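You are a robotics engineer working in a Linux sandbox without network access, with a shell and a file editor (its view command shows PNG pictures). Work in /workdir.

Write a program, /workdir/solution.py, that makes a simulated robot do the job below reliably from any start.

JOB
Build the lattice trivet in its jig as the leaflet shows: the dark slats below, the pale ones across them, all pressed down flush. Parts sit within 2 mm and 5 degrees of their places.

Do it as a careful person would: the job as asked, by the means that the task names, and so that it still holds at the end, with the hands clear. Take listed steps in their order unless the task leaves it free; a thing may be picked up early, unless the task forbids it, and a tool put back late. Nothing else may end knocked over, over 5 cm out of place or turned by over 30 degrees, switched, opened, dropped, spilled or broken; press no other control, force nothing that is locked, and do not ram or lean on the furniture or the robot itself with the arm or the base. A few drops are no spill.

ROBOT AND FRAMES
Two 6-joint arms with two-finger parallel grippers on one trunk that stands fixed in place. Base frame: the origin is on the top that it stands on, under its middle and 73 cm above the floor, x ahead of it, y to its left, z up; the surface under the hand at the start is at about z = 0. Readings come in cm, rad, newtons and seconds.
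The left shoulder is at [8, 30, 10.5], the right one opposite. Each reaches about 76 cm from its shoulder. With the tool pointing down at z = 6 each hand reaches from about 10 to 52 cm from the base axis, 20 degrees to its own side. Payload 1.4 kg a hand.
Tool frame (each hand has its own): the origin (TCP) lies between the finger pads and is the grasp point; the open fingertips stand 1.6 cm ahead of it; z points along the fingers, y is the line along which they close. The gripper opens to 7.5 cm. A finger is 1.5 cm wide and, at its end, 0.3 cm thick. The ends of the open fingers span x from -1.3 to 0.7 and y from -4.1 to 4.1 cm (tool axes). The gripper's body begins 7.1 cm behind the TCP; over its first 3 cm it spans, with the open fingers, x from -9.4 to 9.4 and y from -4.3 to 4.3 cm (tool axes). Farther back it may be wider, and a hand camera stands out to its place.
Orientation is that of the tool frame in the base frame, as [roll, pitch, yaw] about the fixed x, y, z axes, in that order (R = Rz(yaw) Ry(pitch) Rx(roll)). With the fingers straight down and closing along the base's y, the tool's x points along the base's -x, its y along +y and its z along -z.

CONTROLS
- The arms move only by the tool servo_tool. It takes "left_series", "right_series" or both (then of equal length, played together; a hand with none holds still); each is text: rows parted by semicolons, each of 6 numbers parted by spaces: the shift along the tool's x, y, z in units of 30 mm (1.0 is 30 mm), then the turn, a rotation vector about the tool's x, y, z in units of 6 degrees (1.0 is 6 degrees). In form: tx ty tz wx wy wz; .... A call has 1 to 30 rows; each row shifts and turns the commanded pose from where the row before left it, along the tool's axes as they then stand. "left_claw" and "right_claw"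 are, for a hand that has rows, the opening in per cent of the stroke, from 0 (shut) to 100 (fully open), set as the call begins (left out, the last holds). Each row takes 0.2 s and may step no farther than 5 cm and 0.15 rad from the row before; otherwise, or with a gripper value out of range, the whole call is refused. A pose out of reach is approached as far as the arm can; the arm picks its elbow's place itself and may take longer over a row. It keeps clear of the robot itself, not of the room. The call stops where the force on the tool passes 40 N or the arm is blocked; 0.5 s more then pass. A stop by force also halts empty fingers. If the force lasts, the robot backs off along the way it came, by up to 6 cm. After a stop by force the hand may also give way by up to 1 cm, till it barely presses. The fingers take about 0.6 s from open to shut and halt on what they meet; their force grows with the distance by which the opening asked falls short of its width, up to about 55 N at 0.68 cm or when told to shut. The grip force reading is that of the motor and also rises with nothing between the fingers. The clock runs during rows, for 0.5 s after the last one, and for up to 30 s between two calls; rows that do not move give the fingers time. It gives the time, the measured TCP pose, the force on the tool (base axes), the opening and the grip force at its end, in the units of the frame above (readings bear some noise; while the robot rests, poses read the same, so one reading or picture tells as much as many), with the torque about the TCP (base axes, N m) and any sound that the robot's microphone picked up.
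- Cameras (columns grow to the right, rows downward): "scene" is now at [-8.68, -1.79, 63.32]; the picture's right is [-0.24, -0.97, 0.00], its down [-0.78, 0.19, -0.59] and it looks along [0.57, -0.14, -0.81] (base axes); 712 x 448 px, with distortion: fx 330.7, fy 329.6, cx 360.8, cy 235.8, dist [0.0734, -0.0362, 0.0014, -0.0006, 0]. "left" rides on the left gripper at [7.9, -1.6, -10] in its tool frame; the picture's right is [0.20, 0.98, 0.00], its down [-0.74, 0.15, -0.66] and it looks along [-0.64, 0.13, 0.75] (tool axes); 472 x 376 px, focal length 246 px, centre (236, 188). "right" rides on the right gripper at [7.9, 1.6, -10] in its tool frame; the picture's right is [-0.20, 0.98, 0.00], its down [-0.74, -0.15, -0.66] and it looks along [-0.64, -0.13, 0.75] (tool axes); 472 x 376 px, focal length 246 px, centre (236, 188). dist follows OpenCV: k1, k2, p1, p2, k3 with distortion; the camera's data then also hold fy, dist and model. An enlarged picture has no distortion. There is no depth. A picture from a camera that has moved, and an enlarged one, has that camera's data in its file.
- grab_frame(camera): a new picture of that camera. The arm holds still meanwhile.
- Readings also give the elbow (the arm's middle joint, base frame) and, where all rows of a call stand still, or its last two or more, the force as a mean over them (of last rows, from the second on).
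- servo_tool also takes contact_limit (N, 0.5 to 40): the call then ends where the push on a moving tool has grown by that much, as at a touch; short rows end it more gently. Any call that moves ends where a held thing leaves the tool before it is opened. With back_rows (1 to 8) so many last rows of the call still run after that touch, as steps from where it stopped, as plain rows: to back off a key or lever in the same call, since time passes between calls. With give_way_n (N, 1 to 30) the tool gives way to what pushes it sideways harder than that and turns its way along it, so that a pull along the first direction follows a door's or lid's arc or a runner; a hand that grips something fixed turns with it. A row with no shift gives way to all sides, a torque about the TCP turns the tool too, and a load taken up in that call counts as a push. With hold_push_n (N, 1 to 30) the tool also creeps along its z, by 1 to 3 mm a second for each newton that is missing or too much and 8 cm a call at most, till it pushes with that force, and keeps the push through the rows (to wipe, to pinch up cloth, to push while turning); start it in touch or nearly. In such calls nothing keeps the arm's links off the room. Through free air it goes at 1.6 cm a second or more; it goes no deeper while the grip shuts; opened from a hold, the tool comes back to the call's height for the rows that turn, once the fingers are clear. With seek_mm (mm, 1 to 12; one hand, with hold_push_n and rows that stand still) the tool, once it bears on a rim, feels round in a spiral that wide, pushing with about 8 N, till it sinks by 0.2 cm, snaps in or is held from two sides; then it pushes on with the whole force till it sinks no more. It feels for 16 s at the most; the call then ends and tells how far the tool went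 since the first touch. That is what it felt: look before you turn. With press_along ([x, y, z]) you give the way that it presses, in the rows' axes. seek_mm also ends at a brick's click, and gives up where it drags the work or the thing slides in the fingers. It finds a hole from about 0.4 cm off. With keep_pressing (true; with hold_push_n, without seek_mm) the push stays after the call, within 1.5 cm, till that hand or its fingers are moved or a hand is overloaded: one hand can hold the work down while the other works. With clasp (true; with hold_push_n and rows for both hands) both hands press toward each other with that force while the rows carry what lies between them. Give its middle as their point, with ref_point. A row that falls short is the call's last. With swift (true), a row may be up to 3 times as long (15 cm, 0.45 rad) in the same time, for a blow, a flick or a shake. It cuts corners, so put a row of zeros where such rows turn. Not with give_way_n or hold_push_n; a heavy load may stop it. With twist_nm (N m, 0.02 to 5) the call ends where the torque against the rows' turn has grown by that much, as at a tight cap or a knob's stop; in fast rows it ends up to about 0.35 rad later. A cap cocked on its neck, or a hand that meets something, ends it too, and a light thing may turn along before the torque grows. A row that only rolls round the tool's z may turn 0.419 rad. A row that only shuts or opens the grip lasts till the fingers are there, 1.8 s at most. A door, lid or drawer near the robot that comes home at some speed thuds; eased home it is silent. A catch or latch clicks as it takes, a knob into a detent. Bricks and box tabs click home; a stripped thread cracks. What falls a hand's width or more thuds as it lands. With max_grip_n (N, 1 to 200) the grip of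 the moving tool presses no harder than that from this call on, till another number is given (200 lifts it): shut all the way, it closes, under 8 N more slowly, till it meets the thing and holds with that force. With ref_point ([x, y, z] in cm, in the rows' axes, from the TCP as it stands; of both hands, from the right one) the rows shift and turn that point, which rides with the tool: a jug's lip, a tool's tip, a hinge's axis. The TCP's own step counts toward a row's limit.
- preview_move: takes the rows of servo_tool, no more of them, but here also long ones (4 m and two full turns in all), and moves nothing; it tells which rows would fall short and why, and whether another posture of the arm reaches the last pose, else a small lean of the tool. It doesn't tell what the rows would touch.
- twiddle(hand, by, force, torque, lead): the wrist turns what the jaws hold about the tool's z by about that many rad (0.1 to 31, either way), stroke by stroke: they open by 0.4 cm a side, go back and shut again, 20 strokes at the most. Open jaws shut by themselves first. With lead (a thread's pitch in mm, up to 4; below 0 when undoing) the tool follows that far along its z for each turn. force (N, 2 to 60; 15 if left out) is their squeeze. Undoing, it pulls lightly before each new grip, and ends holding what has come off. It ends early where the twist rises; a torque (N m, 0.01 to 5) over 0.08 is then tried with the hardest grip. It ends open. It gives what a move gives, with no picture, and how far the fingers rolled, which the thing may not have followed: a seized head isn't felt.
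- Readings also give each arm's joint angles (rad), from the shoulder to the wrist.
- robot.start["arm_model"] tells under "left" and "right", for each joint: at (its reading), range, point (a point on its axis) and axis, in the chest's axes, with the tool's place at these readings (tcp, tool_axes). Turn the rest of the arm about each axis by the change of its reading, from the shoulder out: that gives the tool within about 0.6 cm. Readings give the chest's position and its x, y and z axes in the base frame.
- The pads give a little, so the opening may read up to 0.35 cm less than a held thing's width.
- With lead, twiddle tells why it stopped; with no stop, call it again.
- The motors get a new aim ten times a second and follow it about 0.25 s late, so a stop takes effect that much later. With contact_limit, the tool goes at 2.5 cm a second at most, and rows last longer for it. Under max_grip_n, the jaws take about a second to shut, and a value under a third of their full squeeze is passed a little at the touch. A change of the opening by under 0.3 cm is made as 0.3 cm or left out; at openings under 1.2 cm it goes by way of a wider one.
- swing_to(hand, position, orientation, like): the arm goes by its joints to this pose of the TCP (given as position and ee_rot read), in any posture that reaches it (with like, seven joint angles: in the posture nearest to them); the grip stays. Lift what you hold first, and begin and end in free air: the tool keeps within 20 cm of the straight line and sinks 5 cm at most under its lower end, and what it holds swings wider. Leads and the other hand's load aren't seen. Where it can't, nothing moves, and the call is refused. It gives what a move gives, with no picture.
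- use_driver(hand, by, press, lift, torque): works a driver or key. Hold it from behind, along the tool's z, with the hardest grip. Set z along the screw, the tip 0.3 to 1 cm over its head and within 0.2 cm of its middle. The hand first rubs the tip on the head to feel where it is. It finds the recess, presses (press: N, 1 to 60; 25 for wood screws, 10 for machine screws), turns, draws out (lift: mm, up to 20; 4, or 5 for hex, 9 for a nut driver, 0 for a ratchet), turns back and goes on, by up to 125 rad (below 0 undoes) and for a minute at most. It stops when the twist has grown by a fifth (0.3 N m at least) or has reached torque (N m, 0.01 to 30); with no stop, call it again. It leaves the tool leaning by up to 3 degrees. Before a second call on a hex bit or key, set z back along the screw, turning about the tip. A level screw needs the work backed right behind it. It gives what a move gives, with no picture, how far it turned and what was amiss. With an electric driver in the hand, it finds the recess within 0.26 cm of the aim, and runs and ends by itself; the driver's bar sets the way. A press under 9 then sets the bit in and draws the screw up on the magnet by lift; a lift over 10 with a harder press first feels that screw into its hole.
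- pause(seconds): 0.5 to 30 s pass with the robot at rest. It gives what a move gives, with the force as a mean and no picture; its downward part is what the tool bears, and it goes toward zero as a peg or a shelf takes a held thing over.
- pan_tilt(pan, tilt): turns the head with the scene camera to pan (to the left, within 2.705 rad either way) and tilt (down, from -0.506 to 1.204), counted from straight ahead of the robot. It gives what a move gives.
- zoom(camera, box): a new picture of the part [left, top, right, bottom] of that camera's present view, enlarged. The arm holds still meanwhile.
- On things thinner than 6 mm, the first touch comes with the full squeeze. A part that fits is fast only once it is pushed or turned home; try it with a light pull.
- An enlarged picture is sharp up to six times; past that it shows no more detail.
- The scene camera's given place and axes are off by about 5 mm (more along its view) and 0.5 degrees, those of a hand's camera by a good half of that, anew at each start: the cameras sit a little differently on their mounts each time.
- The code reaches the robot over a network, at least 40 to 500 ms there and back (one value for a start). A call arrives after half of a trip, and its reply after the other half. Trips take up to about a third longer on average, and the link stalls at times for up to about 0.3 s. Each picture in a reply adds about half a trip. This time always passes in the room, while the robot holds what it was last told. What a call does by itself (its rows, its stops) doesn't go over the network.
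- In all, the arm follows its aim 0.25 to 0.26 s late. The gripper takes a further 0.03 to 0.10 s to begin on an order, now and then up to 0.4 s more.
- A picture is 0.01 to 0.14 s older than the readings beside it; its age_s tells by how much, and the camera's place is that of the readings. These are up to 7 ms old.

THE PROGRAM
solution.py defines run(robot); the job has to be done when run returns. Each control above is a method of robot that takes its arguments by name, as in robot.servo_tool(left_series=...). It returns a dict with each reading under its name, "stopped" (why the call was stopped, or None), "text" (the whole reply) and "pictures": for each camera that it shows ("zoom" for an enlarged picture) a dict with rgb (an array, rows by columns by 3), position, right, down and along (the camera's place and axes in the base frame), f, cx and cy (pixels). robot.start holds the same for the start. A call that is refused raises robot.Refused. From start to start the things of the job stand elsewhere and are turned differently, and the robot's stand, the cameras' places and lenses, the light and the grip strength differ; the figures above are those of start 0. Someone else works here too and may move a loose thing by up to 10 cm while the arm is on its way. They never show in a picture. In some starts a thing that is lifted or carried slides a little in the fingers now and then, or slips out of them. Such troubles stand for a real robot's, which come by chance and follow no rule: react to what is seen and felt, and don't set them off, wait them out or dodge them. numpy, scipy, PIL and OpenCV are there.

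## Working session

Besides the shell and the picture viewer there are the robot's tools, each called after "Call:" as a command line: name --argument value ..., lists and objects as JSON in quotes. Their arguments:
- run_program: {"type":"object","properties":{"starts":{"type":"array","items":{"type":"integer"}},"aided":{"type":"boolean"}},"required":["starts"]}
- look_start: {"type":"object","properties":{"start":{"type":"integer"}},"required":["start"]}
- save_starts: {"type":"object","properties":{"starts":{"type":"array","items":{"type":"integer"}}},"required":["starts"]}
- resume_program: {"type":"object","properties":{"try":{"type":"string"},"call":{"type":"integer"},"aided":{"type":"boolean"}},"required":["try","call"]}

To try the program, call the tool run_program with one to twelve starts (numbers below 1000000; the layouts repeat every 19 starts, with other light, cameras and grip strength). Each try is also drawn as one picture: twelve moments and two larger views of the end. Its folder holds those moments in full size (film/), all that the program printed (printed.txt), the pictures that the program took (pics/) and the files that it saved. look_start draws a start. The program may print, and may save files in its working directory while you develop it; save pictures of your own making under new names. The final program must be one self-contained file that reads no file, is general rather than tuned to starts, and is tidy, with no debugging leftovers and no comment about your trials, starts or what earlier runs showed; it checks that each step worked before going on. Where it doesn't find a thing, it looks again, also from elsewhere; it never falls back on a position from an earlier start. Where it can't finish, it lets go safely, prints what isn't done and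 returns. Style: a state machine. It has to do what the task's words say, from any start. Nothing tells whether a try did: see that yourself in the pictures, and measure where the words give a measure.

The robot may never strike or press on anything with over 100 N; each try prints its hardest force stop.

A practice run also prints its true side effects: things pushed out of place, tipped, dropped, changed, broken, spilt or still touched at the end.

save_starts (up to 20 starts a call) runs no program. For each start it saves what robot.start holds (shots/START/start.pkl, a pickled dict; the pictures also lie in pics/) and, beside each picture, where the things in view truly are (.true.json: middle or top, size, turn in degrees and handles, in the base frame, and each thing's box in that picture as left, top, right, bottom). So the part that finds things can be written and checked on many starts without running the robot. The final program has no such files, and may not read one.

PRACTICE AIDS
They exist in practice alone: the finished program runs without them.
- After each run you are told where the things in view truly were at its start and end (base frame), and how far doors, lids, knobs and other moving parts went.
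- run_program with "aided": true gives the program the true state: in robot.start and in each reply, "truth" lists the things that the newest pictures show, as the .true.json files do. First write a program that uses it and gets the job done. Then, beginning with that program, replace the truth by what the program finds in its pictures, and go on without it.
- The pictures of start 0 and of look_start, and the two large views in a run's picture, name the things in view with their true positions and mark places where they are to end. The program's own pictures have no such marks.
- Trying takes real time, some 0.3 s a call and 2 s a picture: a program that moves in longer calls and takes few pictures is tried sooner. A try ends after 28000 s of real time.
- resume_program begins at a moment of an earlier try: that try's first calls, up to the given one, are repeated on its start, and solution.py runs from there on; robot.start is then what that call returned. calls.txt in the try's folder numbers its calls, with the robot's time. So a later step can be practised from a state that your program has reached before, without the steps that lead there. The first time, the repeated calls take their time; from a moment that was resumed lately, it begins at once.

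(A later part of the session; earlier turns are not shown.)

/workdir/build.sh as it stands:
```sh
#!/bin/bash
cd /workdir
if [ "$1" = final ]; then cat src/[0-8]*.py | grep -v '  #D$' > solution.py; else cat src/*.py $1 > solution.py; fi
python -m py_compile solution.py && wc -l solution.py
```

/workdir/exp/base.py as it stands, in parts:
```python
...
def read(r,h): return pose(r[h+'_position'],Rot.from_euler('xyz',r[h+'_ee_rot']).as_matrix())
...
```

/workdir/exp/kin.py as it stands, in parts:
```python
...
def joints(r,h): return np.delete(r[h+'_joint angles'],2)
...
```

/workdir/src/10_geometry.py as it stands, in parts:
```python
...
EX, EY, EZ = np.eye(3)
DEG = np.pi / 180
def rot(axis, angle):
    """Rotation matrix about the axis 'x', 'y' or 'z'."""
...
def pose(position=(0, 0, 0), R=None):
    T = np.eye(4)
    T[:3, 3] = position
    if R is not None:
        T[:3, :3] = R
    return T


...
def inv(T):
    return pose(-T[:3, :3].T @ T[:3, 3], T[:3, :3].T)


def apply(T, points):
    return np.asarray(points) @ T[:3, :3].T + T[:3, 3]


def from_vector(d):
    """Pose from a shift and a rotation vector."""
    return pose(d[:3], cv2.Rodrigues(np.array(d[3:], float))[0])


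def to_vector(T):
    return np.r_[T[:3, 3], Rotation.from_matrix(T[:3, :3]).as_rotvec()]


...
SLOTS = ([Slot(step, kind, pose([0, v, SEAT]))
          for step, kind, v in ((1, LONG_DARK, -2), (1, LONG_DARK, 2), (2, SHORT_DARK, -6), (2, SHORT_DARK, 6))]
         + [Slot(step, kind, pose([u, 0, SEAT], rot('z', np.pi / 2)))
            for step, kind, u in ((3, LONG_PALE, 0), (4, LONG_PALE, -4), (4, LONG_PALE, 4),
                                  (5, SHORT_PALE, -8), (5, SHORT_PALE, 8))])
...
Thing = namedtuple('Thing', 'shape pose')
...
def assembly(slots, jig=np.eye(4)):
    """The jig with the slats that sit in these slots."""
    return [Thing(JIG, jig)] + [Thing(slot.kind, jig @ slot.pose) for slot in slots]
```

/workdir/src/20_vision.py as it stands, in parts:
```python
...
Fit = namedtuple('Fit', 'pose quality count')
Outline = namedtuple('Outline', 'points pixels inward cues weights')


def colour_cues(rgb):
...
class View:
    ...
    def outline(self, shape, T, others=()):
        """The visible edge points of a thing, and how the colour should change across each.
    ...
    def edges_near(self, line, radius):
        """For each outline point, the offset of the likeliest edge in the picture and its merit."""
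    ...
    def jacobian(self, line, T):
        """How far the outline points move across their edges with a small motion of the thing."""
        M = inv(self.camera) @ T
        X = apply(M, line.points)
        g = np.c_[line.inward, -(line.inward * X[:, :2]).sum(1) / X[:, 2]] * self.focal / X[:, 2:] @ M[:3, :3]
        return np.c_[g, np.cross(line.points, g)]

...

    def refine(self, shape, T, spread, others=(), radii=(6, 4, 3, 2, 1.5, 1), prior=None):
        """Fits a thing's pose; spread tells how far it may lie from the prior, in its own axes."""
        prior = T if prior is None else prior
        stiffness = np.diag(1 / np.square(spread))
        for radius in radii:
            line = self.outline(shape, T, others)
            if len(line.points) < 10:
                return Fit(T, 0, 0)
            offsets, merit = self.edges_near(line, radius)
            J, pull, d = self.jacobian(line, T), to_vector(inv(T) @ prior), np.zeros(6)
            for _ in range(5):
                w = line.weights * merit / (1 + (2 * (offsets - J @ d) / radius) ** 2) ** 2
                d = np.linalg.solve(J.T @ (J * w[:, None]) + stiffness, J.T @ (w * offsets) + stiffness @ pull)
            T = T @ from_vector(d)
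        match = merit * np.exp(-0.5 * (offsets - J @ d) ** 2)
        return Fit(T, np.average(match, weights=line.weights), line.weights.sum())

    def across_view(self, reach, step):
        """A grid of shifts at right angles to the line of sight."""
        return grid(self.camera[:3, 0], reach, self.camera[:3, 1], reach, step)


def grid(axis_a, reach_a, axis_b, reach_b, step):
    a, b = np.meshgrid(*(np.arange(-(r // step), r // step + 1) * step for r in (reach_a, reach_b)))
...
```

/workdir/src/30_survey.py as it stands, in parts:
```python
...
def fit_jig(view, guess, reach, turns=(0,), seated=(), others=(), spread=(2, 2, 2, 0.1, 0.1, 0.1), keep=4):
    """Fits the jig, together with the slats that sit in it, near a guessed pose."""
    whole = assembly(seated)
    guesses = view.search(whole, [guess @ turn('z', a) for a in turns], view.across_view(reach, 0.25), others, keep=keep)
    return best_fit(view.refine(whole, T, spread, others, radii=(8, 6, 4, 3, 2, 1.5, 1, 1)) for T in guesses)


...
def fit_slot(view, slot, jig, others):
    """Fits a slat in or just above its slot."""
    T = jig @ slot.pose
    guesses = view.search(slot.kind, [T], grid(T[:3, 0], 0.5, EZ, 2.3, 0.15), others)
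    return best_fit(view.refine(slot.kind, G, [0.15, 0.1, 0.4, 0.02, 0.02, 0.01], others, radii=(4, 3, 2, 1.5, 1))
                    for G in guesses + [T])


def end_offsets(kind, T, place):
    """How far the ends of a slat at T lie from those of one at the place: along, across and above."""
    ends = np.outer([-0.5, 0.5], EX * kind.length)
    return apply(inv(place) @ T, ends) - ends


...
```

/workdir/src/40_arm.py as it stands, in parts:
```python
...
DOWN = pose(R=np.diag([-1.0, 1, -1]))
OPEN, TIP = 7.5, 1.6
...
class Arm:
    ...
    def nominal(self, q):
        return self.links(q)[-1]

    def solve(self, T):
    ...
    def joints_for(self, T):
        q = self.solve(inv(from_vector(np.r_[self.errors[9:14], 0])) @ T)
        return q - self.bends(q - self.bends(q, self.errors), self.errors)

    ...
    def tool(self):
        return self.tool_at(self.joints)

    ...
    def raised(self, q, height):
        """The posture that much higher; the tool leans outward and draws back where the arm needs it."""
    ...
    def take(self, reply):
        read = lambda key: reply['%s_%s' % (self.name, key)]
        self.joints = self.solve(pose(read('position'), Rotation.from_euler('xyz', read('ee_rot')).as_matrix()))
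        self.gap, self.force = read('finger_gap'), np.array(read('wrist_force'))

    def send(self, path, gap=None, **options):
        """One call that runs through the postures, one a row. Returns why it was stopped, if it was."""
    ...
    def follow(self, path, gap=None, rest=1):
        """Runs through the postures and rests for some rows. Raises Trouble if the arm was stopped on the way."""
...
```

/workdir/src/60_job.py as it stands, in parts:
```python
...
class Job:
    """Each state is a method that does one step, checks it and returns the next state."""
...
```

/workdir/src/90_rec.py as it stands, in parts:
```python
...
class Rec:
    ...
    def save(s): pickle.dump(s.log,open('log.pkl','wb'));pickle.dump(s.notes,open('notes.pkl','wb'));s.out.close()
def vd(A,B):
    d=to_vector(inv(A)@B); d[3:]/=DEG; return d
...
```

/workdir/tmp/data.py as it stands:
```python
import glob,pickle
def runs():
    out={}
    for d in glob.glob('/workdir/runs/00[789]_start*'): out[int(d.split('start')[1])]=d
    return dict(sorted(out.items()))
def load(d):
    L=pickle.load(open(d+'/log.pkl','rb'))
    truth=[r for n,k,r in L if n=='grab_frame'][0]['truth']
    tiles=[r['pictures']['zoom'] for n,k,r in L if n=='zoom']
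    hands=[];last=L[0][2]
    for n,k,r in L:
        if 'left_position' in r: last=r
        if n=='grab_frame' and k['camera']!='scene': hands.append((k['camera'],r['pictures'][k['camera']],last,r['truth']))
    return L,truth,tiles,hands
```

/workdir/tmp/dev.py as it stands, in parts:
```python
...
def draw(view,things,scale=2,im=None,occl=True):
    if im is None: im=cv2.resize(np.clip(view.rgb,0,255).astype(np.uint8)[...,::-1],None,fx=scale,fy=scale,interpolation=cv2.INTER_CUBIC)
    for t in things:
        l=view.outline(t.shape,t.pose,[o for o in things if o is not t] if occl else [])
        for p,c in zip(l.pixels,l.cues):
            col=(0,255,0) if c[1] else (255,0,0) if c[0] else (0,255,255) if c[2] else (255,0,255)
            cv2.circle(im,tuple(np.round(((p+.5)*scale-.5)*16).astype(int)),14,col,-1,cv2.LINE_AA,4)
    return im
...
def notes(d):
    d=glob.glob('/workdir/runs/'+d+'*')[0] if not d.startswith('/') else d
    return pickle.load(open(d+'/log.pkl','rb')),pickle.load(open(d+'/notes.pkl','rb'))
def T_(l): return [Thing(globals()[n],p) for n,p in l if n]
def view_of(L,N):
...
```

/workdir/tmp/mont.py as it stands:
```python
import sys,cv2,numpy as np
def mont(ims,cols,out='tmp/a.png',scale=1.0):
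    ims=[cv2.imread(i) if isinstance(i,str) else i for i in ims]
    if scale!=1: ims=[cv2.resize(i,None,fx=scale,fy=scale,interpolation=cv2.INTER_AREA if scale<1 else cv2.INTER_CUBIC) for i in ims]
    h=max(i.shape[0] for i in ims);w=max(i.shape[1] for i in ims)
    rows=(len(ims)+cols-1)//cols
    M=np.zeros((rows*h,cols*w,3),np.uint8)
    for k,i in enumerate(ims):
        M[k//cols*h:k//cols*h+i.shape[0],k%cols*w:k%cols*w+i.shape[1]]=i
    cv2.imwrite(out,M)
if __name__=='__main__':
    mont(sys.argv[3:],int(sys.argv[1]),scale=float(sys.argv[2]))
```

```bash
cd /workdir; grep -E "ERR|settled|verify|inspect|plan |TROUBLE|REPLY" runs/015_start13/debug.txt | cut -c1-200 | sed -n 1,110p
```

```text
36 plan left long dark slat att 0 cost 1.1 grip [ 2.49 -0.    1.53] [-0.05  0.   -1.  ] 2.7
46    ERR [ 0.18 -0.35  4.28  0.18 -0.1   4.32] lead [ 0.07  0.21 -0.48  0.44 -0.44 -0.21] F [ 3.6 -2.8  1.7]
48    ERR [ 0.   -0.11  1.12  0.   -0.07  1.17] lead [ 0.06  0.08  0.31 -0.28 -0.45 -0.33] F [0.9 0.  1.6]
54    settled [-0.11 -0.05  1.01 -0.11 -0.05  0.97]
56    ERR [-0.03  0.04  0.19 -0.03 -0.02  0.01] lead [-0.01  0.85  0.65 -0.79 -0.09  0.05] F [ 0.8 -0.8  3.9]
58 > verify t 104 cpu 19
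60 verify 1 q 0.58 [0.38 0.07 0.44 0.38 0.06 0.57]
60 TROUBLE the long dark slat does not seem to sit flush
73 inspect 1 q 0.72 [-0.04  0.01 -0.02 -0.04 -0.02  0.01]
73 plan left long dark slat att 0 cost 1.4 grip [-2.49  0.    1.53] [ 0.05  0.   -1.  ] 2.7
81    ERR [-0.04  0.04  4.32 -0.04  0.15  4.26] lead [-0.03 -0.   -0.32  0.23 -0.13 -0.16] F [ 0.7 -0.4 -0.2]
83    ERR [0.01 0.11 1.12 0.01 0.07 1.07] lead [ 0.03 -0.18  0.41 -0.38 -0.19  0.  ] F [-0.7 -0.1  0.9]
86    settled [ 0.01  0.06  0.93  0.01 -0.    0.9 ]
88    ERR [-0.04 -0.03 -0.02 -0.04  0.03  0.07] lead [ 0.03  0.1   0.69 -1.   -0.25  0.16] F [ 2.2 -1.8  3.2]
90 > verify t 154 cpu 32
92 verify 0 q 0.61 [0.38 0.04 0.47 0.38 0.05 0.43]
92 TROUBLE the long dark slat does not seem to sit flush
105 inspect 1 q 0.59 [-0.04  0.06  0.01 -0.04  0.04  0.09]
105 inspect 0 q 0.72 [-0.04 -0.01  0.02 -0.04  0.01 -0.03]
105 plan left short dark slat att 0 cost 1.5 grip [-2.54  0.    1.58] [-0.21  0.   -0.98] 2.7
114    ERR [0.26 0.01 4.49 0.25 0.1  4.65] lead [-0.    0.41 -0.38  0.29  0.19 -0.14] F [ 0.4 -0.2 -0.2]
116    ERR [ 0.02 -0.08  0.85  0.02 -0.06  0.89] lead [-0.05  0.5  -0.52  0.46  0.38 -0.2 ] F [ 0.6 -0.5  1.3]
117    settled [-0.   -0.06  0.85 -0.   -0.03  0.89]
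119    ERR [-0.07  0.   -0.06 -0.07  0.02 -0.17] lead [-0.15  0.73  0.82 -1.17  0.07 -0.36] F [ 3.5 -2.8  6.8]
121 > verify t 206 cpu 48
123 verify 3 q 0.55 [0.23 0.01 0.26 0.23 0.06 0.35]
123 TROUBLE the short dark slat does not seem to sit flush
144 inspect 1 q 0.56 [-0.04  0.01 -0.08 -0.04 -0.02 -0.01]
144 inspect 0 q 0.72 [-0.03  0.    0.03 -0.03  0.   -0.03]
144 inspect 3 q 0.51 [0.01 0.   0.02 0.01 0.   0.01]
144 plan left short dark slat att 1 cost 3.0 grip [5.2  1.59 0.  ] [ 0.29 -0.96 -0.  ] 3.7
164    ERR [-0.3   0.17  3.85 -0.3   0.12  3.66] lead [-0.02 -0.38 -0.31 -0.19 -0.01 -0.1 ] F [2.4 2.3 1. ]
167    ERR [-0.05 -0.12  0.99 -0.05 -0.1   1.  ] lead [ 0.19  0.02 -0.83  0.38  0.04  0.24] F [-6.9 -5.  -0.4]
171    settled [-0.01  0.    0.78 -0.01  0.01  0.77]
173    ERR [ 0.23 -0.02  0.    0.23  0.08  0.08] lead [-0.07  0.51  0.46 -0.63 -0.23  0.1 ] F [3.4 2.8 3.4]
175 > verify t 320 cpu 68
177 verify 2 q 0.59 [-0.36  0.04  0.46 -0.36  0.06  0.32]
177 TROUBLE the short dark slat does not seem to sit flush
198 inspect 1 q 0.56 [-0.07  0.08  0.02 -0.07  0.06  0.1 ]
198 inspect 0 q 0.58 [-0.04  0.04  0.07 -0.04  0.05  0.03]
198 inspect 3 q 0.53 [ 0.01  0.01  0.02  0.01 -0.    0.01]
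198 inspect 2 q 0.69 [ 0.04  0.01 -0.    0.04  0.01 -0.02]
198 plan right long pale slat att 0 cost 1.8 grip [ 4.5  -0.    1.57] [-0.17  0.   -0.98] 2.7
206    ERR [0.13 0.37 3.78 0.13 0.25 3.98] lead [ 0.15 -0.28 -0.47  0.03  0.18  0.04] F [2.1 1.7 0.7]
208    ERR [-0.03  0.    2.64 -0.03 -0.04  2.65] lead [ 0.23 -0.32 -0.37  0.03  0.28  0.  ] F [1.8 2.2 0. ]
208    settled [-0.03  0.    2.64 -0.03 -0.04  2.65]
210    ERR [ 0.14 -0.05  1.35  0.14 -0.04  1.11] lead [ 0.09  1.55  0.7  -1.61  0.42 -0.19] F [1.1 0.8 6.5]
213    ERR [ 0.1  -0.1   2.57  0.1  -0.08  2.56] lead [ 0.05  0.54 -0.77  0.44  0.33  0.05] F [-1.4 -2.1  0.1]
215    settled [0.03 0.03 2.51 0.03 0.   2.58]
218 TROUBLE the jig is not where it was
238 inspect 1 q 0.39 [ 0.06  0.02 -0.97  0.06  0.03 -0.93]
238 inspect 0 q 0.59 [-0.01  0.05  0.08 -0.01  0.04  0.06]
238 inspect 3 q 0.40 [ 0.03  0.02 -0.94  0.03  0.01 -0.92]
238 inspect 2 q 0.69 [0.03 0.   0.05 0.03 0.   0.  ]
262 inspect 0 q 0.60 [-0.   -0.    0.01 -0.   -0.    0.  ]
262 inspect 2 q 0.70 [0.03 0.   0.05 0.03 0.   0.01]
262 plan left short dark slat att 3 cost 2.2 grip [-5.38 -1.53 -0.  ] [-0.05  1.    0.  ] 3.7
284 inspect 0 q 0.60 [-0.02  0.03  0.06 -0.02  0.06  0.06]
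284 inspect 2 q 0.72 [ 0.02 -0.01  0.03  0.02 -0.    0.  ]
322 plan left long dark slat att 2 cost 3.0 grip [ 6.49  0.   -1.53] [-0.05 -0.    1.  ] 2.7
326 TROUBLE the long dark slat is not where it was
339 inspect 0 q 0.59 [-0.01  0.06  0.09 -0.01  0.04  0.06]
339 inspect 2 q 0.69 [0.03 0.   0.05 0.03 0.   0.01]
381 TROUBLE a long dark slat is nowhere to be seen
394 inspect 0 q 0.59 [-0.   -0.    0.02 -0.   -0.   -0.  ]
394 inspect 2 q 0.69 [0.03 0.   0.05 0.03 0.   0.01]
432 plan left long dark slat att 2 cost 2.4 grip [-5.5   0.   -1.57] [-0.17 -0.    0.98] 2.7
436 TROUBLE the long dark slat is not where it was
449 inspect 0 q 0.60 [-0.   -0.    0.02 -0.   -0.   -0.  ]
449 inspect 2 q 0.68 [0.03 0.   0.05 0.03 0.   0.01]
463 plan right long dark slat att 0 cost 2.8 grip [-6.47  0.    1.77] [ 0.17  0.   -0.98] 2.7
467 TROUBLE the long dark slat is not where it was
480 inspect 0 q 0.62 [-0.02  0.05  0.08 -0.02  0.06  0.07]
480 inspect 2 q 0.72 [0.01 0.05 0.11 0.01 0.05 0.07]
522 TROUBLE a long dark slat is nowhere to be seen
535 inspect 0 q 0.62 [-0.02  0.05  0.08 -0.02  0.06  0.07]
535 inspect 2 q 0.72 [0.01 0.05 0.11 0.01 0.05 0.07]
573 plan left long dark slat att 2 cost 3.0 grip [-5.53  0.   -1.77] [-0.17 -0.    0.98] 2.7
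577 TROUBLE the long dark slat is not where it was
590 inspect 0 q 0.61 [-0.02  0.05  0.08 -0.02  0.06  0.07]
590 inspect 2 q 0.72 [0.01 0.05 0.11 0.01 0.05 0.07]
628 plan left long dark slat att 2 cost 1.9 grip [ 2.53  0.   -1.59] [-0.29 -0.    0.96] 2.7
632 TROUBLE the long dark slat is not where it was
645 inspect 0 q 0.62 [-0.02 -0.01 -0.01 -0.02  0.01 -0.  ]
645 inspect 2 q 0.71 [ 0.01 -0.01  0.03  0.01  0.    0.  ]
683 plan left long dark slat att 2 cost 3.0 grip [-5.58  0.   -1.73] [-0.05 -0.    1.  ] 2.7
687 TROUBLE the long dark slat is not where it was
690 REPLY ['clock: 1741.5', 'left hand out of reach, approached as far as the arm can: row 1 (row 1: joint 4 at its end (1 is at the shoulder); short by 1.6 cm and 0.035 rad)', "left joints allow a tu
690 TROUBLE the left arm was stopped (left hand out of reach, approached as far as the arm can)
703 inspect 0 q 0.61 [-0.03 -0.01 -0.01 -0.03  0.01  0.  ]
703 inspect 2 q 0.71 [ 0.02 -0.01  0.03  0.02 -0.   -0.  ]
741 plan left long dark slat att 2 cost 3.0 grip [ 6.28  0.   -1.94] [ 0.09 -0.    1.  ] 2.7
745 TROUBLE the long dark slat is not where it was
```

```bash
cd /workdir; cat > exp/e9.py <<'EOF'

def jac(arm,q):
    T=arm.nominal(q);J=[]
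    for i in range(6):
        d=np.zeros(6);d[i]=1e-4
        S=arm.nominal(q+d)
        J.append(np.r_[(S[:3,3]-T[:3,3])/100,Rotation.from_matrix(S[:3,:3]@T[:3,:3].T).as_rotvec()]/1e-4)
    return np.array(J).T
def run(robot):
    robot=Rec(robot)
    try:
        job=Job(robot);arm=job.arms[0]
        def rep(tag):
            r=robot.log[-1][2]
            W=np.r_[r['left_wrist_force'],r['left_moment']]
            tau=-jac(arm,arm.joints).T@W
            tip=apply(arm.tool,EZ*TIP)
            print('%-12s lead'%tag,(arm.aim-arm.joints)/DEG,'tau',tau,'F',W[:3],'tip',tip,'rot',vd(T0,arm.tool)[3:])
        T0=pose([24,8,1.6],rot('z',-0.8))@DOWN
        arm.follow([arm.raised(arm.aim,5),arm.joints_for(pose(EZ*12)@T0)],0,rest=3)
        arm.follow([arm.joints_for(pose(EZ*2)@T0)],rest=4);rep('above')
        for z in (1,0.5,0,-0.5,-1,-2,-3,-1,2):
            arm.follow([arm.joints_for(pose(EZ*z)@T0)],rest=5);rep('pos %.1f'%z)
        arm.follow([arm.joints_for(pose(-EZ*0.6)@T0)],rest=5);rep('touch')
        q0=arm.joints.copy()
        K=np.array([80,80,80,10,10,10.])
        for F in (3,6,10,15,6):
            J=jac(arm,q0);W=np.r_[0,0,-F,np.cross(arm.tool[:3,2]*TIP/100,[0,0,-F])]
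            arm.follow([q0+J.T@W/K],rest=5);rep('force %d'%F)
        q1=arm.joints_for(pose(EZ*6)@T0)
        arm.follow([q1],rest=5);rep('air')
        for j in (0,1,2,3,4):
            for a in (0.2,0.4,0.8,0.4,0,-0.4,-0.8,0):
                arm.follow([q1+np.eye(6)[j]*a*DEG],rest=3);rep('j%d %.1f'%(j,a))
        arm.follow([arm.joints_for(pose(-EZ*0.3)@T0)],rest=3);rep('touch')
        arm.send([arm.aim]*8,hold_push_n=10,give_way_n=1);rep('hold');print(robot.log[-1][2]['text'][:300])
        arm.follow([arm.joints_for(pose(EZ*8)@T0)],rest=4);rep('up')
        N=arm.nominal(q1)
        r=robot.swing_to(hand='left',position=N[:3,3].tolist(),orientation=Rotation.from_matrix(N[:3,:3]).as_euler('xyz').tolist())
        arm.take(r);arm.aim=q1;rep('swing');print([l for l in r['text'].split('\n') if not l.startswith(('left_','right_','chest','head'))])
        arm.follow([arm.joints_for(pose(EZ*9)@T0)],rest=4);rep('up')
        arm.follow([q1],rest=4);rep('down')
    finally:
        robot.save()
EOF
./build.sh exp/e9.py
```

```text
1670 solution.py
```

Call:
run_program --starts '[4]'

```text
start 4: the program ran to its end; ended at 109 s after 64 calls; force stops 0; side effects: none; picture: runs/016_start4/film.png
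truly, at the start (base frame, cm): trivet jig middle [38.0, 4.1, 2.0], turned -90.0 degrees; long walnut slat middle [36.7, 36.3, 2.0], turned -2.0 degrees; long walnut slat middle [47.1, 26.7, 2.0], turned -4.0 degrees; short walnut slat middle [32.3, 26.8, 2.0], turned -104.0 degrees; short walnut slat middle [47.7, 30.6, 2.0], turned 2.0 degrees; long maple slat middle [38.3, -16.8, 2.0], turned 6.0 degrees; long maple slat middle [38.1, -27.7, 2.0], turned -1.0 degrees; long maple slat middle [37.2, -32.4, 2.0], turned -2.0 degrees; short maple slat middle [38.0, -23.1, 2.0], turned -3.0 degrees; short maple slat middle [32.9, -39.2, 2.0], turned -151.0 degrees; dark slat board middle [38.6, 33.3, 0.5], turned -90.0 degrees; pale slat board middle [38.1, -27.7, 0.5], turned -92.0 degrees; orange featherboard middle [38.4, 61.0, 0.7], turned 1.0 degrees; trivet leaflet middle [66.0, 1.2, 13.3], turned -92.0 degrees; new featherboard middle [38.4, 70.5, 0.7], turned -4.0 degrees
truly, at the end (base frame, cm): trivet jig middle [38.0, 4.1, 2.0], turned -90.0 degrees; long walnut slat middle [36.7, 36.3, 2.0], turned -2.0 degrees; long walnut slat middle [47.1, 26.7, 2.0], turned -4.0 degrees; short walnut slat middle [32.3, 26.8, 2.0], turned -104.0 degrees; short walnut slat middle [47.7, 30.6, 2.0], turned 2.0 degrees; long maple slat middle [38.3, -16.8, 2.0], turned 6.0 degrees; long maple slat middle [38.1, -27.7, 2.0], turned -1.0 degrees; long maple slat middle [37.2, -32.4, 2.0], turned -2.0 degrees; short maple slat middle [38.0, -23.1, 2.0], turned -3.0 degrees; short maple slat middle [32.9, -39.2, 2.0], turned -151.0 degrees; pale slat board middle [38.1, -27.7, 0.5], turned -92.0 degrees; dark slat board middle [38.6, 33.3, 0.5], turned -90.0 degrees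; trivet leaflet middle [66.0, 1.2, 13.3], turned -92.0 degrees
24.11  8.01  5.97] rot [-0.09  0.11 -0.14]
j4 0.4       lead [ 0.13 -0.26  0.23 -0.09  0.32 -0.  ] tau [ 0.1   0.08 -0.13 -0.17 -0.02  0.02] F [-0.2  0.8  0.3] tip [24.11  8.01  5.97] rot [-0.09  0.11 -0.14]
j4 0.8       lead [ 0.05 -0.2   0.17 -0.02  0.19  0.03] tau [-0.25 -0.23 -0.2   0.03  0.15 -0.03] F [-0.7 -0.5 -0.9] tip [24.21  8.09  5.97] rot [-0.61  0.   -0.02]
j4 0.4       lead [-0.06 -0.23  0.24 -0.17 -0.2  -0.08] tau [ 0.25 -0.24 -0.54 -0.28 -0.16  0.04] F [-0.2  1.6 -0.8] tip [24.14  8.07  5.99] rot [-0.61  0.11 -0.02]
j4 0.0       lead [ 0.09 -0.25  0.2  -0.06 -0.01  0.07] tau [ 0.01 -0.    0.05  0.04 -0.04  0.02] F [ 0.2 -0.1  0. ] tip [24.08  7.99  5.96] rot [-0.02  0.11 -0.02]
j4 -0.4      lead [-0.   -0.26  0.21 -0.07 -0.43  0.09] tau [-0.26  0.17  0.26  0.09  0.14 -0.05] F [-0.4 -1.   0.6] tip [24.05  7.96  5.96] rot [-0.03  0.11  0.09]
j4 -0.8      lead [-0.02 -0.21  0.16 -0.04 -0.3   0.02] tau [-0.22 -0.11 -0.42 -0.29  0.13 -0.03] F [-1.4  0.5 -0.3] tip [23.91  7.85  5.97] rot [0.49 0.11 0.03]
j4 0.0       lead [ 0.03 -0.25  0.22 -0.09 -0.08  0.01] tau [ 0.03  0.18  0.4   0.23 -0.01  0.  ] F [ 0.7 -0.7  0.5] tip [24.07  7.98  5.97] rot [-0.09  0.11 -0.02]
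touch        lead [ 0.1   0.52  0.59 -1.   -0.04  0.07] tau [-0.22  1.26  1.05  0.04  0.01 -0.02] F [-0.3 -0.8  4.2] tip [24.06  8.03  0.21] rot [-0.03 -0.11 -0.02]
hold         lead [ 0.04  0.5   0.5  -0.88 -0.04  0.02] tau [-0.37  3.1   3.15  0.41  0.11 -0.07] F [ 1.1 -3.4 10.4] tip [24.03  8.02  0.16] rot [-0.03 -0.11 -0.02]
clock: 101.5
left_position: [24.03, 8.02, 1.76]
left_ee_rot: [3.141, 0.002, 2.342]
left_wrist_force: [1.1, -3.4, 10.4]
left_mean force: [0.71, -2.6, 10.09]
left_moment: [0.04, -0.15, 0.0]
left_finger_gap: 0.0
left_finger_force: 45.4
left_joint angles: [0.873, 0.293, 0.0, 1.925, 0.922, 1.571, 0.073]

up           lead [ 0.18 -0.48 -2.36  2.56 -0.07  0.16] tau [-0.07  0.    0.03  0.02  0.06  0.  ] F [-0.1 -0.2  0. ] tip [24.05  8.14  6.73] rot [-0.09  0.29 -0.02]
swing        lead [ 0.05  0.18  0.32 -0.27  0.02  0.02] tau [ 0.17  0.5   0.92  0.39 -0.1   0.03] F [ 1.8 -1.2  1.8] tip [24.05  7.96  6.22] rot [ 0.03 -0.23 -0.02]
['clock: 104.7']
up           lead [ 0.25 -0.24 -0.44  0.27 -0.06  0.11] tau [ 0.03 -0.13 -0.04  0.13  0.    0.  ] F [ 0.2 -0.1 -0.7] tip [24.05  8.17  8.71] rot [-0.09  0.4  -0.14]
down         lead [ 0.02  0.35  0.36 -0.54 -0.1  -0.  ] tau [ 0.14  0.27  0.1  -0.16 -0.07  0.01] F [0.1 0.6 1.1] tip [24.02  8.05  6.33] rot [-0.09 -0.17 -0.02]
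```

```bash
cd /workdir; head -52 runs/016_start4/printed.txt | cut -c1-170
```

```text
above        lead [ 0.01 -0.05  0.09  0.08  0.03 -0.13] tau [-0.04  0.38  0.05 -0.26  0.06 -0.03] F [-0.7  0.5  1.6] tip [24.04  7.93  2.  ] rot [ 0.03 -0.11 -0.14]
pos 1.0      lead [ 0.02  0.    0.31 -0.2   0.03 -0.12] tau [-0.14  0.17  0.33  0.14  0.14 -0.02] F [ 0.1 -0.9  0.5] tip [24.06  7.92  1.12] rot [ 0.03 -0.11 -0.14]
pos 0.5      lead [-0.01  0.16  0.15 -0.2   0.03 -0.15] tau [-0.05  0.14 -0.05 -0.16  0.06 -0.06] F [-0.6  0.2  0.7] tip [24.    7.96  0.64] rot [ 0.03 -0.11 -0.14]
pos 0.0      lead [-0.04  0.17  0.44 -0.49  0.03 -0.18] tau [ 0.09  0.02 -0.14 -0.16  0.    0.02] F [-0.1  0.6  0.3] tip [24.02  7.91  0.26] rot [ 0.03 -0.11 -0.14]
pos -0.5     lead [-0.05  0.54  1.03 -1.39  0.02 -0.19] tau [-0.22  0.94  0.88  0.06  0.03 -0.01] F [-0.1 -1.   3.2] tip [24.04  7.88  0.19] rot [ 0.03 -0.17 -0.14]
pos -1.0     lead [-0.07  1.    1.56 -2.38  0.08 -0.21] tau [-0.17  2.21  1.88 -0.01  0.01  0.02] F [ 0.3 -1.1  7.7] tip [24.01  7.86  0.15] rot [ 0.09 -0.17 -0.14]
pos -2.0     lead [-0.13  1.97  2.65 -4.45  0.08 -0.26] tau [ 0.1   4.12  3.8   0.1  -0.02  0.01] F [ 2.3 -2.2 14.6] tip [23.98  7.85  0.1 ] rot [ 0.09 -0.17 -0.14]
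pos -3.0     lead [-0.16  3.28  3.36 -6.18  0.05 -0.3 ] tau [-0.07  5.68  4.69 -0.51  0.08 -0.02] F [ 1.4 -2.1 21.4] tip [23.97  7.85  0.05] rot [ 0.09 -0.46 -0.14]
pos -1.0     lead [-0.2   1.29  1.2  -2.03  0.06 -0.23] tau [ 0.07  2.23  2.06  0.01 -0.03  0.05] F [ 1.4 -1.1  8.1] tip [23.96  7.84  0.14] rot [ 0.09 -0.46 -0.02]
pos 2.0      lead [-0.14 -0.57 -0.28  0.28  0.07 -0.16] tau [ 0.14 -0.31 -0.14  0.15 -0.1   0.08] F [ 0.7  0.2 -1.3] tip [23.84  8.03  1.62] rot [ 0.02  0.57 -0.02]
touch        lead [-0.05  0.57  1.28 -1.55  0.18 -0.19] tau [-0.21  1.43  1.33  0.14  0.02  0.01] F [ 0.2 -1.2  4.7] tip [24.06  7.77  0.2 ] rot [ 0.21 -0.29 -0.14]
force 3      lead [-0.07  0.47  0.52 -0.86  0.08  0.04] tau [-0.24  0.81  0.1  -0.38  0.12 -0.01] F [-1.8  1.   2.9] tip [24.03  7.75  0.2 ] rot [ 0.21 -0.17 -0.02]
force 6      lead [-0.03  1.03  0.89 -1.54  0.14 -0.04] tau [ 0.01  1.44  0.66 -0.45 -0.08  0.04] F [-0.8  1.2  5.4] tip [24.04  7.76  0.18] rot [ 0.21 -0.17 -0.14]
force 10     lead [-0.03  1.77  1.36 -2.47  0.35 -0.04] tau [-0.17  2.46  1.54 -0.33 -0.02 -0.02] F [-1.1  0.4  8.5] tip [24.    7.76  0.14] rot [ 0.32 -0.11 -0.14]
force 15     lead [-0.02  2.71  1.98 -3.62  0.47 -0.03] tau [-0.51  4.07  2.63 -0.63  0.19 -0.06] F [-2.1 -0.2 14.6] tip [24.    7.77  0.11] rot [ 0.32 -0.11 -0.14]
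force 6      lead [-0.04  1.08  0.8  -1.49  0.26  0.06] tau [-0.32  1.89  1.66  0.05  0.15 -0.02] F [-0.1 -1.5  6.5] tip [24.    7.76  0.17] rot [ 0.32 -0.17 -0.02]
air          lead [-0.05 -0.7  -0.09  0.24  0.36 -0.02] tau [-0.05 -0.29 -0.18  0.11  0.06  0.  ] F [ 0.  -0.2 -1.2] tip [23.89  7.91  5.63] rot [0.32 0.57 0.03]
j0 0.2       lead [-0.1  -0.7   0.02  0.07  0.25 -0.15] tau [ 0.31 -0.16 -0.01  0.14 -0.12  0.05] F [ 1.1  0.4 -0.7] tip [23.8   7.86  5.68] rot [0.21 0.63 0.15]
j0 0.4       lead [ 0.11 -0.71  0.05  0.04  0.25 -0.14] tau [-0.04 -0.31 -0.24  0.08  0.05  0.02] F [-0.1  0.  -1.3] tip [23.81  7.86  5.69] rot [0.21 0.63 0.15]
j0 0.8       lead [ 0.21 -0.57 -0.04  0.11  0.36 -0.04] tau [ 0.09 -0.03  0.16  0.2  -0.03  0.02] F [ 0.7 -0.3 -0.3] tip [23.67  7.75  5.72] rot [0.32 0.52 0.55]
j0 0.4       lead [-0.01 -0.46 -0.01  0.09  0.35  0.02] tau [-0.06 -0.24 -0.17  0.07  0.07  0.01] F [-0.1 -0.1 -1. ] tip [23.76  7.8   5.78] rot [0.32 0.4  0.43]
j0 0.0       lead [-0.27 -0.33 -0.03  0.1   0.28 -0.12] tau [-0.09 -0.02  0.28  0.3   0.06  0.01] F [ 0.5 -1.  -0.3] tip [23.82  7.85  5.83] rot [0.26 0.29 0.15]
j0 -0.4      lead [-0.12 -0.22 -0.14  0.22  0.33  0.03] tau [-0.07 -0.06  0.25  0.27  0.08 -0.04] F [ 0.5 -1.1 -0.3] tip [24.03  8.02  5.83] rot [ 0.32  0.17 -0.25]
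j0 -0.8      lead [-0.28 -0.25 -0.13  0.23  0.22 -0.02] tau [0.01 0.05 0.37 0.29 0.03 0.02] F [ 0.9 -0.9  0.1] tip [24.15  8.11  5.82] rot [ 0.21  0.17 -0.54]
j0 0.0       lead [ 0.14 -0.11 -0.2   0.28  0.32 -0.12] tau [ 0.14  0.14  0.66  0.46 -0.04  0.01] F [ 1.7 -1.3  0.4] tip [23.97  7.96  5.86] rot [ 0.32  0.06 -0.25]
j1 0.2       lead [ 0.08 -0.11  0.01 -0.09  0.24 -0.17] tau [ 0.27 -0.2  -0.52 -0.33 -0.18  0.06] F [-0.1  1.7 -0.5] tip [23.93  8.01  5.87] rot [ 0.21  0.4  -0.25]
j1 0.4       lead [ 0.1   0.08  0.03 -0.09  0.24 -0.15] tau [-0.11 -0.21 -0.37 -0.13  0.08 -0.  ] F [-0.8  0.4 -0.8] tip [23.94  8.01  5.87] rot [ 0.21  0.4  -0.25]
j1 0.8       lead [ 0.06  0.34  0.02 -0.06  0.24 -0.08] tau [ 0.01 -0.05 -0.63 -0.57 -0.02  0.04] F [-1.3  1.8  0.2] tip [23.93  8.01  5.8 ] rot [ 0.21  0.52 -0.14]
j1 0.4       lead [ 0.11 -0.19  0.23 -0.25  0.25 -0.08] tau [-0.07 -0.15 -0.5  -0.3   0.01  0.01] F [-1.1  1.  -0.5] tip [23.95  8.01  5.83] rot [ 0.21  0.63 -0.2 ]
j1 0.0       lead [ 0.11 -0.51  0.18 -0.16  0.24 -0.08] tau [ 0.07 -0.09  0.28  0.32  0.04 -0.05] F [ 0.9 -1.  -0.4] tip [23.97  8.    5.84] rot [ 0.21  0.52 -0.2 ]
j1 -0.4      lead [ 0.18 -0.59  0.1  -0.12  0.34 -0.01] tau [-0.14 -0.12 -0.07  0.05  0.1  -0.04] F [-0.4 -0.4 -0.5] tip [23.98  8.    5.96] rot [ 0.32  0.23 -0.2 ]
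j1 -0.8      lead [ 0.11 -0.49  0.18  0.02  0.05 -0.14] tau [0.   0.23 0.5  0.28 0.01 0.01] F [ 0.8 -0.9  0.7] tip [24.11  7.92  6.21] rot [ 0.09 -0.52 -0.25]
j1 0.0       lead [ 0.06  0.05  0.03 -0.08 -0.03 -0.19] tau [ 0.08 -0.   -0.51 -0.44 -0.06  0.03] F [-1.   1.7  0.1] tip [24.01  8.03  6.04] rot [-0.03  0.   -0.25]
j2 0.2       lead [ 0.16  0.07  0.01  0.06 -0.03 -0.09] tau [ 0.06  0.15  0.31  0.15 -0.04 -0.02] F [ 0.6 -0.5  0.5] tip [24.02  8.1   5.96] rot [-0.03  0.06 -0.25]
j2 0.4       lead [ 0.22  0.09  0.06  0.01 -0.07 -0.09] tau [ 0.14  0.71  1.77  1.01 -0.09 -0.01] F [ 3.3 -3.3  2.2] tip [23.99  8.21  5.92] rot [-0.09  0.23 -0.31]
j2 0.8       lead [ 0.07 -0.09  0.31 -0.06 -0.04 -0.18] tau [ 0.01 -0.09 -0.04  0.05  0.02 -0.03] F [ 0.  -0.1 -0.4] tip [23.84  8.24  5.79] rot [-0.09  0.63 -0.25]
j2 0.4       lead [ 0.1  -0.18  0.   -0.06 -0.04 -0.15] tau [ 0.06  0.08 -0.2  -0.25  0.03 -0.04] F [-0.6  0.8  0.4] tip [23.88  8.22  5.78] rot [-0.09  0.63 -0.25]
j2 0.0       lead [ 0.02 -0.19 -0.14  0.15 -0.08 -0.24] tau [-0.13  0.03  0.11  0.04  0.08 -0.04] F [-0.2 -0.6  0.2] tip [24.    8.03  5.85] rot [-0.09  0.17 -0.25]
j2 -0.4      lead [ 0.1  -0.28  0.06 -0.07 -0.04 -0.15] tau [ 0.11 -0.24 -0.56 -0.27 -0.05  0.03] F [-0.6  1.4 -0.9] tip [24.16  7.89  6.04] rot [-0.03 -0.11 -0.25]
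j2 -0.8      lead [ 0.17 -0.3  -0.12  0.02 -0.06 -0.2 ] tau [ 0.03 -0.06  0.1   0.18 -0.02  0.04] F [ 0.5 -0.3 -0.4] tip [24.29  7.79  6.1 ] rot [-0.04 -0.4  -0.37]
j2 0.0       lead [ 0.03 -0.27  0.49  0.   -0.11 -0.05] tau [ 0.1   0.15  0.04 -0.1   0.   -0.02] F [0.  0.4 0.6] tip [24.19  7.85  6.05] rot [-0.09 -0.23 -0.08]
j3 0.2       lead [ 0.08 -0.23  0.22  0.21 -0.09  0.06] tau [-0.2  -0.04  0.38  0.38  0.14 -0.06] F [ 0.4 -1.7 -0.3] tip [24.12  7.97  5.97] rot [-0.09  0.   -0.02]
j3 0.4       lead [ 0.08 -0.23  0.22  0.41 -0.09  0.06] tau [ 0.07  0.2   0.22  0.01 -0.03 -0.01] F [ 0.3 -0.1  0.8] tip [24.12  7.97  5.97] rot [-0.09  0.   -0.02]
j3 0.8       lead [ 0.15 -0.21  0.15  0.46 -0.06  0.01] tau [-0.03 -0.11  0.07  0.2  -0.04  0.  ] F [ 0.3 -0.5 -0.6] tip [24.01  8.13  5.98] rot [-0.09  0.4  -0.14]
j3 0.4       lead [ 0.14 -0.26  0.19  0.07 -0.06  0.  ] tau [ 0.05 -0.27 -0.3  -0.04 -0.04  0.01] F [-0.1  0.4 -1. ] tip [24.02  8.11  5.97] rot [-0.09  0.4  -0.14]
j3 0.0       lead [ 0.12 -0.27  0.19 -0.33 -0.06  0.1 ] tau [-0.13 -0.23 -0.33 -0.08  0.05 -0.01] F [-0.7  0.2 -0.9] tip [24.02  8.11  5.97] rot [-0.09  0.4  -0.02]
j3 -0.4      lead [ 0.12 -0.19  0.12 -0.22 -0.1  -0.01] tau [ 0.06 -0.26 -0.22  0.   -0.05  0.01] F [ 0.1  0.2 -0.9] tip [24.15  7.96  5.94] rot [-0.09 -0.11 -0.14]
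j3 -0.8      lead [ 0.1  -0.26  0.22 -0.25 -0.06 -0.04] tau [ 0.1   0.11  0.04 -0.07 -0.04 -0.01] F [0.1 0.3 0.5] tip [24.27  7.78  5.92] rot [-0.02 -0.52 -0.14]
j3 0.0       lead [ 0.12 -0.24  0.21 -0.09 -0.08 -0.02] tau [-0.1  -0.1  -0.32 -0.18  0.04  0.02] F [-0.8  0.6 -0.4] tip [24.1   8.01  5.97] rot [-0.09  0.11 -0.14]
j4 0.2       lead [ 0.13 -0.26  0.23 -0.09  0.12 -0.  ] tau [-0.05  0.01  0.17  0.17  0.07 -0.02] F [ 0.2 -0.6 -0.1] tip [24.11  8.01  5.97] rot [-0.09  0.11 -0.14]
j4 0.4       lead [ 0.13 -0.26  0.23 -0.09  0.32 -0.  ] tau [ 0.1   0.08 -0.13 -0.17 -0.02  0.02] F [-0.2  0.8  0.3] tip [24.11  8.01  5.97] rot [-0.09  0.11 -0.14]
j4 0.8       lead [ 0.05 -0.2   0.17 -0.02  0.19  0.03] tau [-0.25 -0.23 -0.2   0.03  0.15 -0.03] F [-0.7 -0.5 -0.9] tip [24.21  8.09  5.97] rot [-0.61  0.   -0.02]
```

```bash
cd /workdir; python - <<'EOF'
import re
s=open('src/20_vision.py').read()
old=s[s.index("    def refine("):s.index("    def across_view")]
new='''    def refine(self, shape, T, spread, others=(), radii=(6, 4, 3, 2, 1.5, 1), prior=None):
        """Fits a thing's pose; spread tells how far it may lie from the prior, in its own axes.

        Blur shifts all edges of one sort alike; these shifts are fitted along with the pose.
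        """
        prior = T if prior is None else prior
        stiffness = np.diag(1 / np.square(np.r_[spread, [EDGE_SHIFT] * 4]))
        for radius in radii:
            line = self.outline(shape, T, others)
            if len(line.points) < 10:
                return Fit(T, 0, 0)
            offsets, merit = self.edges_near(line, radius)
            J = np.c_[self.jacobian(line, T), line.cues, ~line.cues.any(1)]
            pull, d = np.r_[to_vector(inv(T) @ prior), np.zeros(4)], np.zeros(10)
            for _ in range(5):
                w = line.weights * merit / (1 + (2 * (offsets - J @ d) / radius) ** 2) ** 2
                d = np.linalg.solve(J.T @ (J * w[:, None]) + stiffness, J.T @ (w * offsets) + stiffness @ pull)
            T = T @ from_vector(d[:6])
        self.last = d[6:]  #D
        match = merit * np.exp(-0.5 * (offsets - J @ d) ** 2)
        return Fit(T, np.average(match, weights=line.weights), line.weights.sum())

'''
s=s.replace(old,new).replace("Outline = namedtuple('Outline', 'points pixels inward cues weights')\n","Outline = namedtuple('Outline', 'points pixels inward cues weights')\nEDGE_SHIFT = 0.5\n")
open('src/20_vision.py','w').write(s)
EOF
cat > tmp/t16.py <<'EOF'
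exec(open('/workdir/tmp/dev.py').read())
for run in ('015_start4','015_start13'):
    L,NN=notes(run)
    for i,N in enumerate(NN):
        if N['tag']=='verify':
            v=view_of(L,N);seated=[SLOTS[k] for k in N['seated']];slot=seated[-1]
            for EDGE_SHIFT in (1e-3,0.5,2):
                jig=fit_jig(v,NN[i-1]['things'][0][1],0.8,seated=seated,spread=(0.5,0.5,0.3,0.01,0.01,0.03),keep=1).pose;b=v.last
                f=fit_slot(v,slot,jig,assembly(seated[:-1],jig))
                print(run,N['n'],slot.kind.name,EDGE_SHIFT,'jig',vd(N['jig'],jig)[:3],b,'q %.2f'%f.quality,end_offsets(slot.kind,f.pose,jig@slot.pose).ravel(),v.last)
EOF
python tmp/t16.py
```

```text
015_start4 55 long dark slat 0.001 jig [-0.03  0.08 -0.02] [ 0. -0.  0.  0.] q 0.62 [-0.12  0.04  0.59 -0.13  0.04  0.33] [ 0. -0.  0. -0.]
015_start4 55 long dark slat 0.5 jig [-0.03  0.09 -0.02] [ 0.01 -0.04  0.    0.03] q 0.62 [-0.13  0.04  0.59 -0.13  0.04  0.33] [ 0.15 -0.03  0.   -0.03]
015_start4 55 long dark slat 2 jig [-0.03  0.09 -0.02] [ 0.01 -0.04  0.    0.16] q 0.61 [-0.13  0.04  0.58 -0.13  0.05  0.35] [ 0.32  0.01  0.   -0.15]
015_start4 101 long dark slat 0.001 jig [-0.01  0.11  0.01] [ 0. -0.  0. -0.] q 0.63 [0.39 0.04 0.36 0.38 0.06 0.53] [-0.  0.  0. -0.]
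015_start4 101 long dark slat 0.5 jig [-0.01  0.11  0.01] [ 0.01 -0.03  0.   -0.03] q 0.63 [0.42 0.05 0.47 0.42 0.07 0.57] [-0.04  0.07  0.   -0.  ]
015_start4 101 long dark slat 2 jig [-0.01  0.11  0.01] [ 0.02 -0.05  0.   -0.21] q 0.63 [0.43 0.05 0.49 0.43 0.08 0.6 ] [-0.21  0.17  0.    0.13]
015_start4 137 long dark slat 0.001 jig [-0.    0.1  -0.04] [0. 0. 0. 0.] q 0.63 [0.36 0.06 0.43 0.36 0.04 0.57] [-0.  0.  0.  0.]
015_start4 137 long dark slat 0.5 jig [-0.    0.1  -0.04] [0.03 0.02 0.   0.01] q 0.66 [0.38 0.07 0.48 0.38 0.07 0.55] [-0.04  0.03  0.    0.02]
015_start4 137 long dark slat 2 jig [-0.    0.1  -0.04] [0.03 0.03 0.   0.05] q 0.66 [0.4  0.07 0.52 0.4  0.07 0.57] [-0.14  0.09  0.    0.22]
015_start4 181 short dark slat 0.001 jig [-0.24  0.   -0.  ] [ 0. -0.  0. -0.] q 0.64 [0.22 0.08 0.3  0.22 0.07 0.43] [-0.  0.  0. -0.]
015_start4 181 short dark slat 0.5 jig [-0.25  0.01 -0.01] [ 0.01 -0.22  0.   -0.01] q 0.65 [0.23 0.08 0.35 0.23 0.07 0.47] [-0.05  0.03  0.   -0.  ]
015_start4 181 short dark slat 2 jig [-0.25  0.01 -0.01] [ 0.02 -0.26  0.   -0.05] q 0.65 [0.23 0.08 0.37 0.23 0.07 0.49] [-0.18  0.05  0.    0.05]
015_start4 211 short dark slat 0.001 jig [-0.12  0.02 -0.03] [-0.  0.  0.  0.] q 0.61 [0.32 0.06 0.31 0.32 0.07 0.43] [-0.  0.  0.  0.]
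015_start4 211 short dark slat 0.5 jig [-0.12  0.02 -0.03] [-0.02  0.03  0.   -0.  ] q 0.62 [0.39 0.08 0.46 0.39 0.08 0.47] [-0.07  0.02  0.    0.01]
015_start4 211 short dark slat 2 jig [-0.12  0.02 -0.03] [-0.02  0.04  0.    0.02] q 0.61 [0.4  0.09 0.5  0.4  0.08 0.51] [-0.2   0.07  0.    0.13]
015_start4 243 long pale slat 0.001 jig [-0.2  0.   0. ] [-0.  0.  0.  0.] q 0.61 [ 0.31 -0.1   0.58  0.31 -0.04  0.58] [-0.  0.  0.  0.]
015_start4 243 long pale slat 0.5 jig [-0.2   0.   -0.01] [-0.14 -0.05  0.    0.  ] q 0.86 [ 0.02 -0.1  -0.02  0.02 -0.   -0.02] [-0.77  0.    0.    0.02]
015_start4 243 long pale slat 2 jig [-0.2   0.   -0.01] [-0.15 -0.07  0.   -0.  ] q 0.88 [ 0.03 -0.09 -0.18  0.03  0.01 -0.19] [-0.91  0.    0.    0.12]
015_start13 60 long dark slat 0.001 jig [ 0.12  0.03 -0.03] [-0.  0.  0. -0.] q 0.58 [0.38 0.07 0.44 0.38 0.06 0.57] [-0.  0.  0. -0.]
015_start13 60 long dark slat 0.5 jig [ 0.12  0.02 -0.04] [-0.06  0.22  0.    0.  ] q 0.61 [0.39 0.09 0.48 0.39 0.06 0.59] [-0.05  0.03  0.   -0.01]
015_start13 60 long dark slat 2 jig [ 0.12  0.02 -0.04] [-0.06  0.34  0.    0.06] q 0.61 [0.42 0.1  0.52 0.42 0.07 0.63] [-0.41  0.4   0.    0.21]
015_start13 92 long dark slat 0.001 jig [ 0.09  0.1  -0.01] [-0.  0.  0.  0.] q 0.61 [0.38 0.04 0.47 0.38 0.05 0.44] [-0.  0.  0. -0.]
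015_start13 92 long dark slat 0.5 jig [ 0.09  0.1  -0.01] [-0.02  0.14  0.    0.03] q 0.62 [0.39 0.05 0.5  0.39 0.07 0.51] [-0.07  0.06  0.    0.  ]
015_start13 92 long dark slat 2 jig [ 0.09  0.1  -0.01] [-0.02  0.16  0.    0.13] q 0.62 [0.41 0.05 0.53 0.41 0.08 0.56] [-0.24  0.19  0.    0.17]
015_start13 123 short dark slat 0.001 jig [0.15 0.19 0.02] [-0.  0.  0.  0.] q 0.55 [0.23 0.01 0.26 0.23 0.05 0.35] [ 0.  0.  0. -0.]
015_start13 123 short dark slat 0.5 jig [0.15 0.18 0.02] [-0.06  0.2   0.    0.04] q 0.57 [0.26 0.03 0.33 0.26 0.07 0.39] [ 0.01  0.15  0.   -0.04]
015_start13 123 short dark slat 2 jig [0.15 0.18 0.02] [-0.06  0.25  0.    0.17] q 0.57 [0.29 0.04 0.39 0.29 0.08 0.45] [ 0.03  0.24  0.   -0.16]
015_start13 177 short dark slat 0.001 jig [0.25 0.01 0.07] [-0. -0.  0.  0.] q 0.59 [-0.35  0.04  0.46 -0.36  0.06  0.32] [-0.  0.  0.  0.]
015_start13 177 short dark slat 0.5 jig [0.25 0.   0.07] [-0.15 -0.09  0.    0.06] q 0.63 [-0.37  0.05  0.47 -0.37  0.07  0.33] [-0.06  0.07  0.    0.06]
015_start13 177 short dark slat 2 jig [0.25 0.   0.07] [-0.16 -0.11  0.    0.16] q 0.63 [-0.38  0.06  0.48 -0.38  0.07  0.34] [-0.21  0.14  0.   -0.13]
```

```bash
cd /workdir; cat > tmp/t17.py <<'EOF'
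exec(open('/workdir/tmp/dev.py').read())
L,NN=notes('015_start4');ims=[]
for i,N in enumerate(NN):
    if N['tag']=='verify' and N['n'] in (101,):
        v=view_of(L,N);seated=[SLOTS[k] for k in N['seated']];slot=seated[-1]
        jig=fit_jig(v,NN[i-1]['things'][0][1],0.8,seated=seated,spread=(0.5,0.5,0.3,0.01,0.01,0.03),keep=1).pose
        T=jig@slot.pose
        px=v.outline(slot.kind,T).pixels;lo=np.maximum(px.min(0)-12,0).astype(int)*5;hi=(px.max(0)+12).astype(int)*5
        for th in ([],[Thing(slot.kind,T)],T_(N['things'])):
            ims.append(draw(v,th,5)[lo[1]:hi[1],lo[0]:hi[0]])
mont(ims,3)
EOF
python tmp/t17.py
```

```text
(no output)
```

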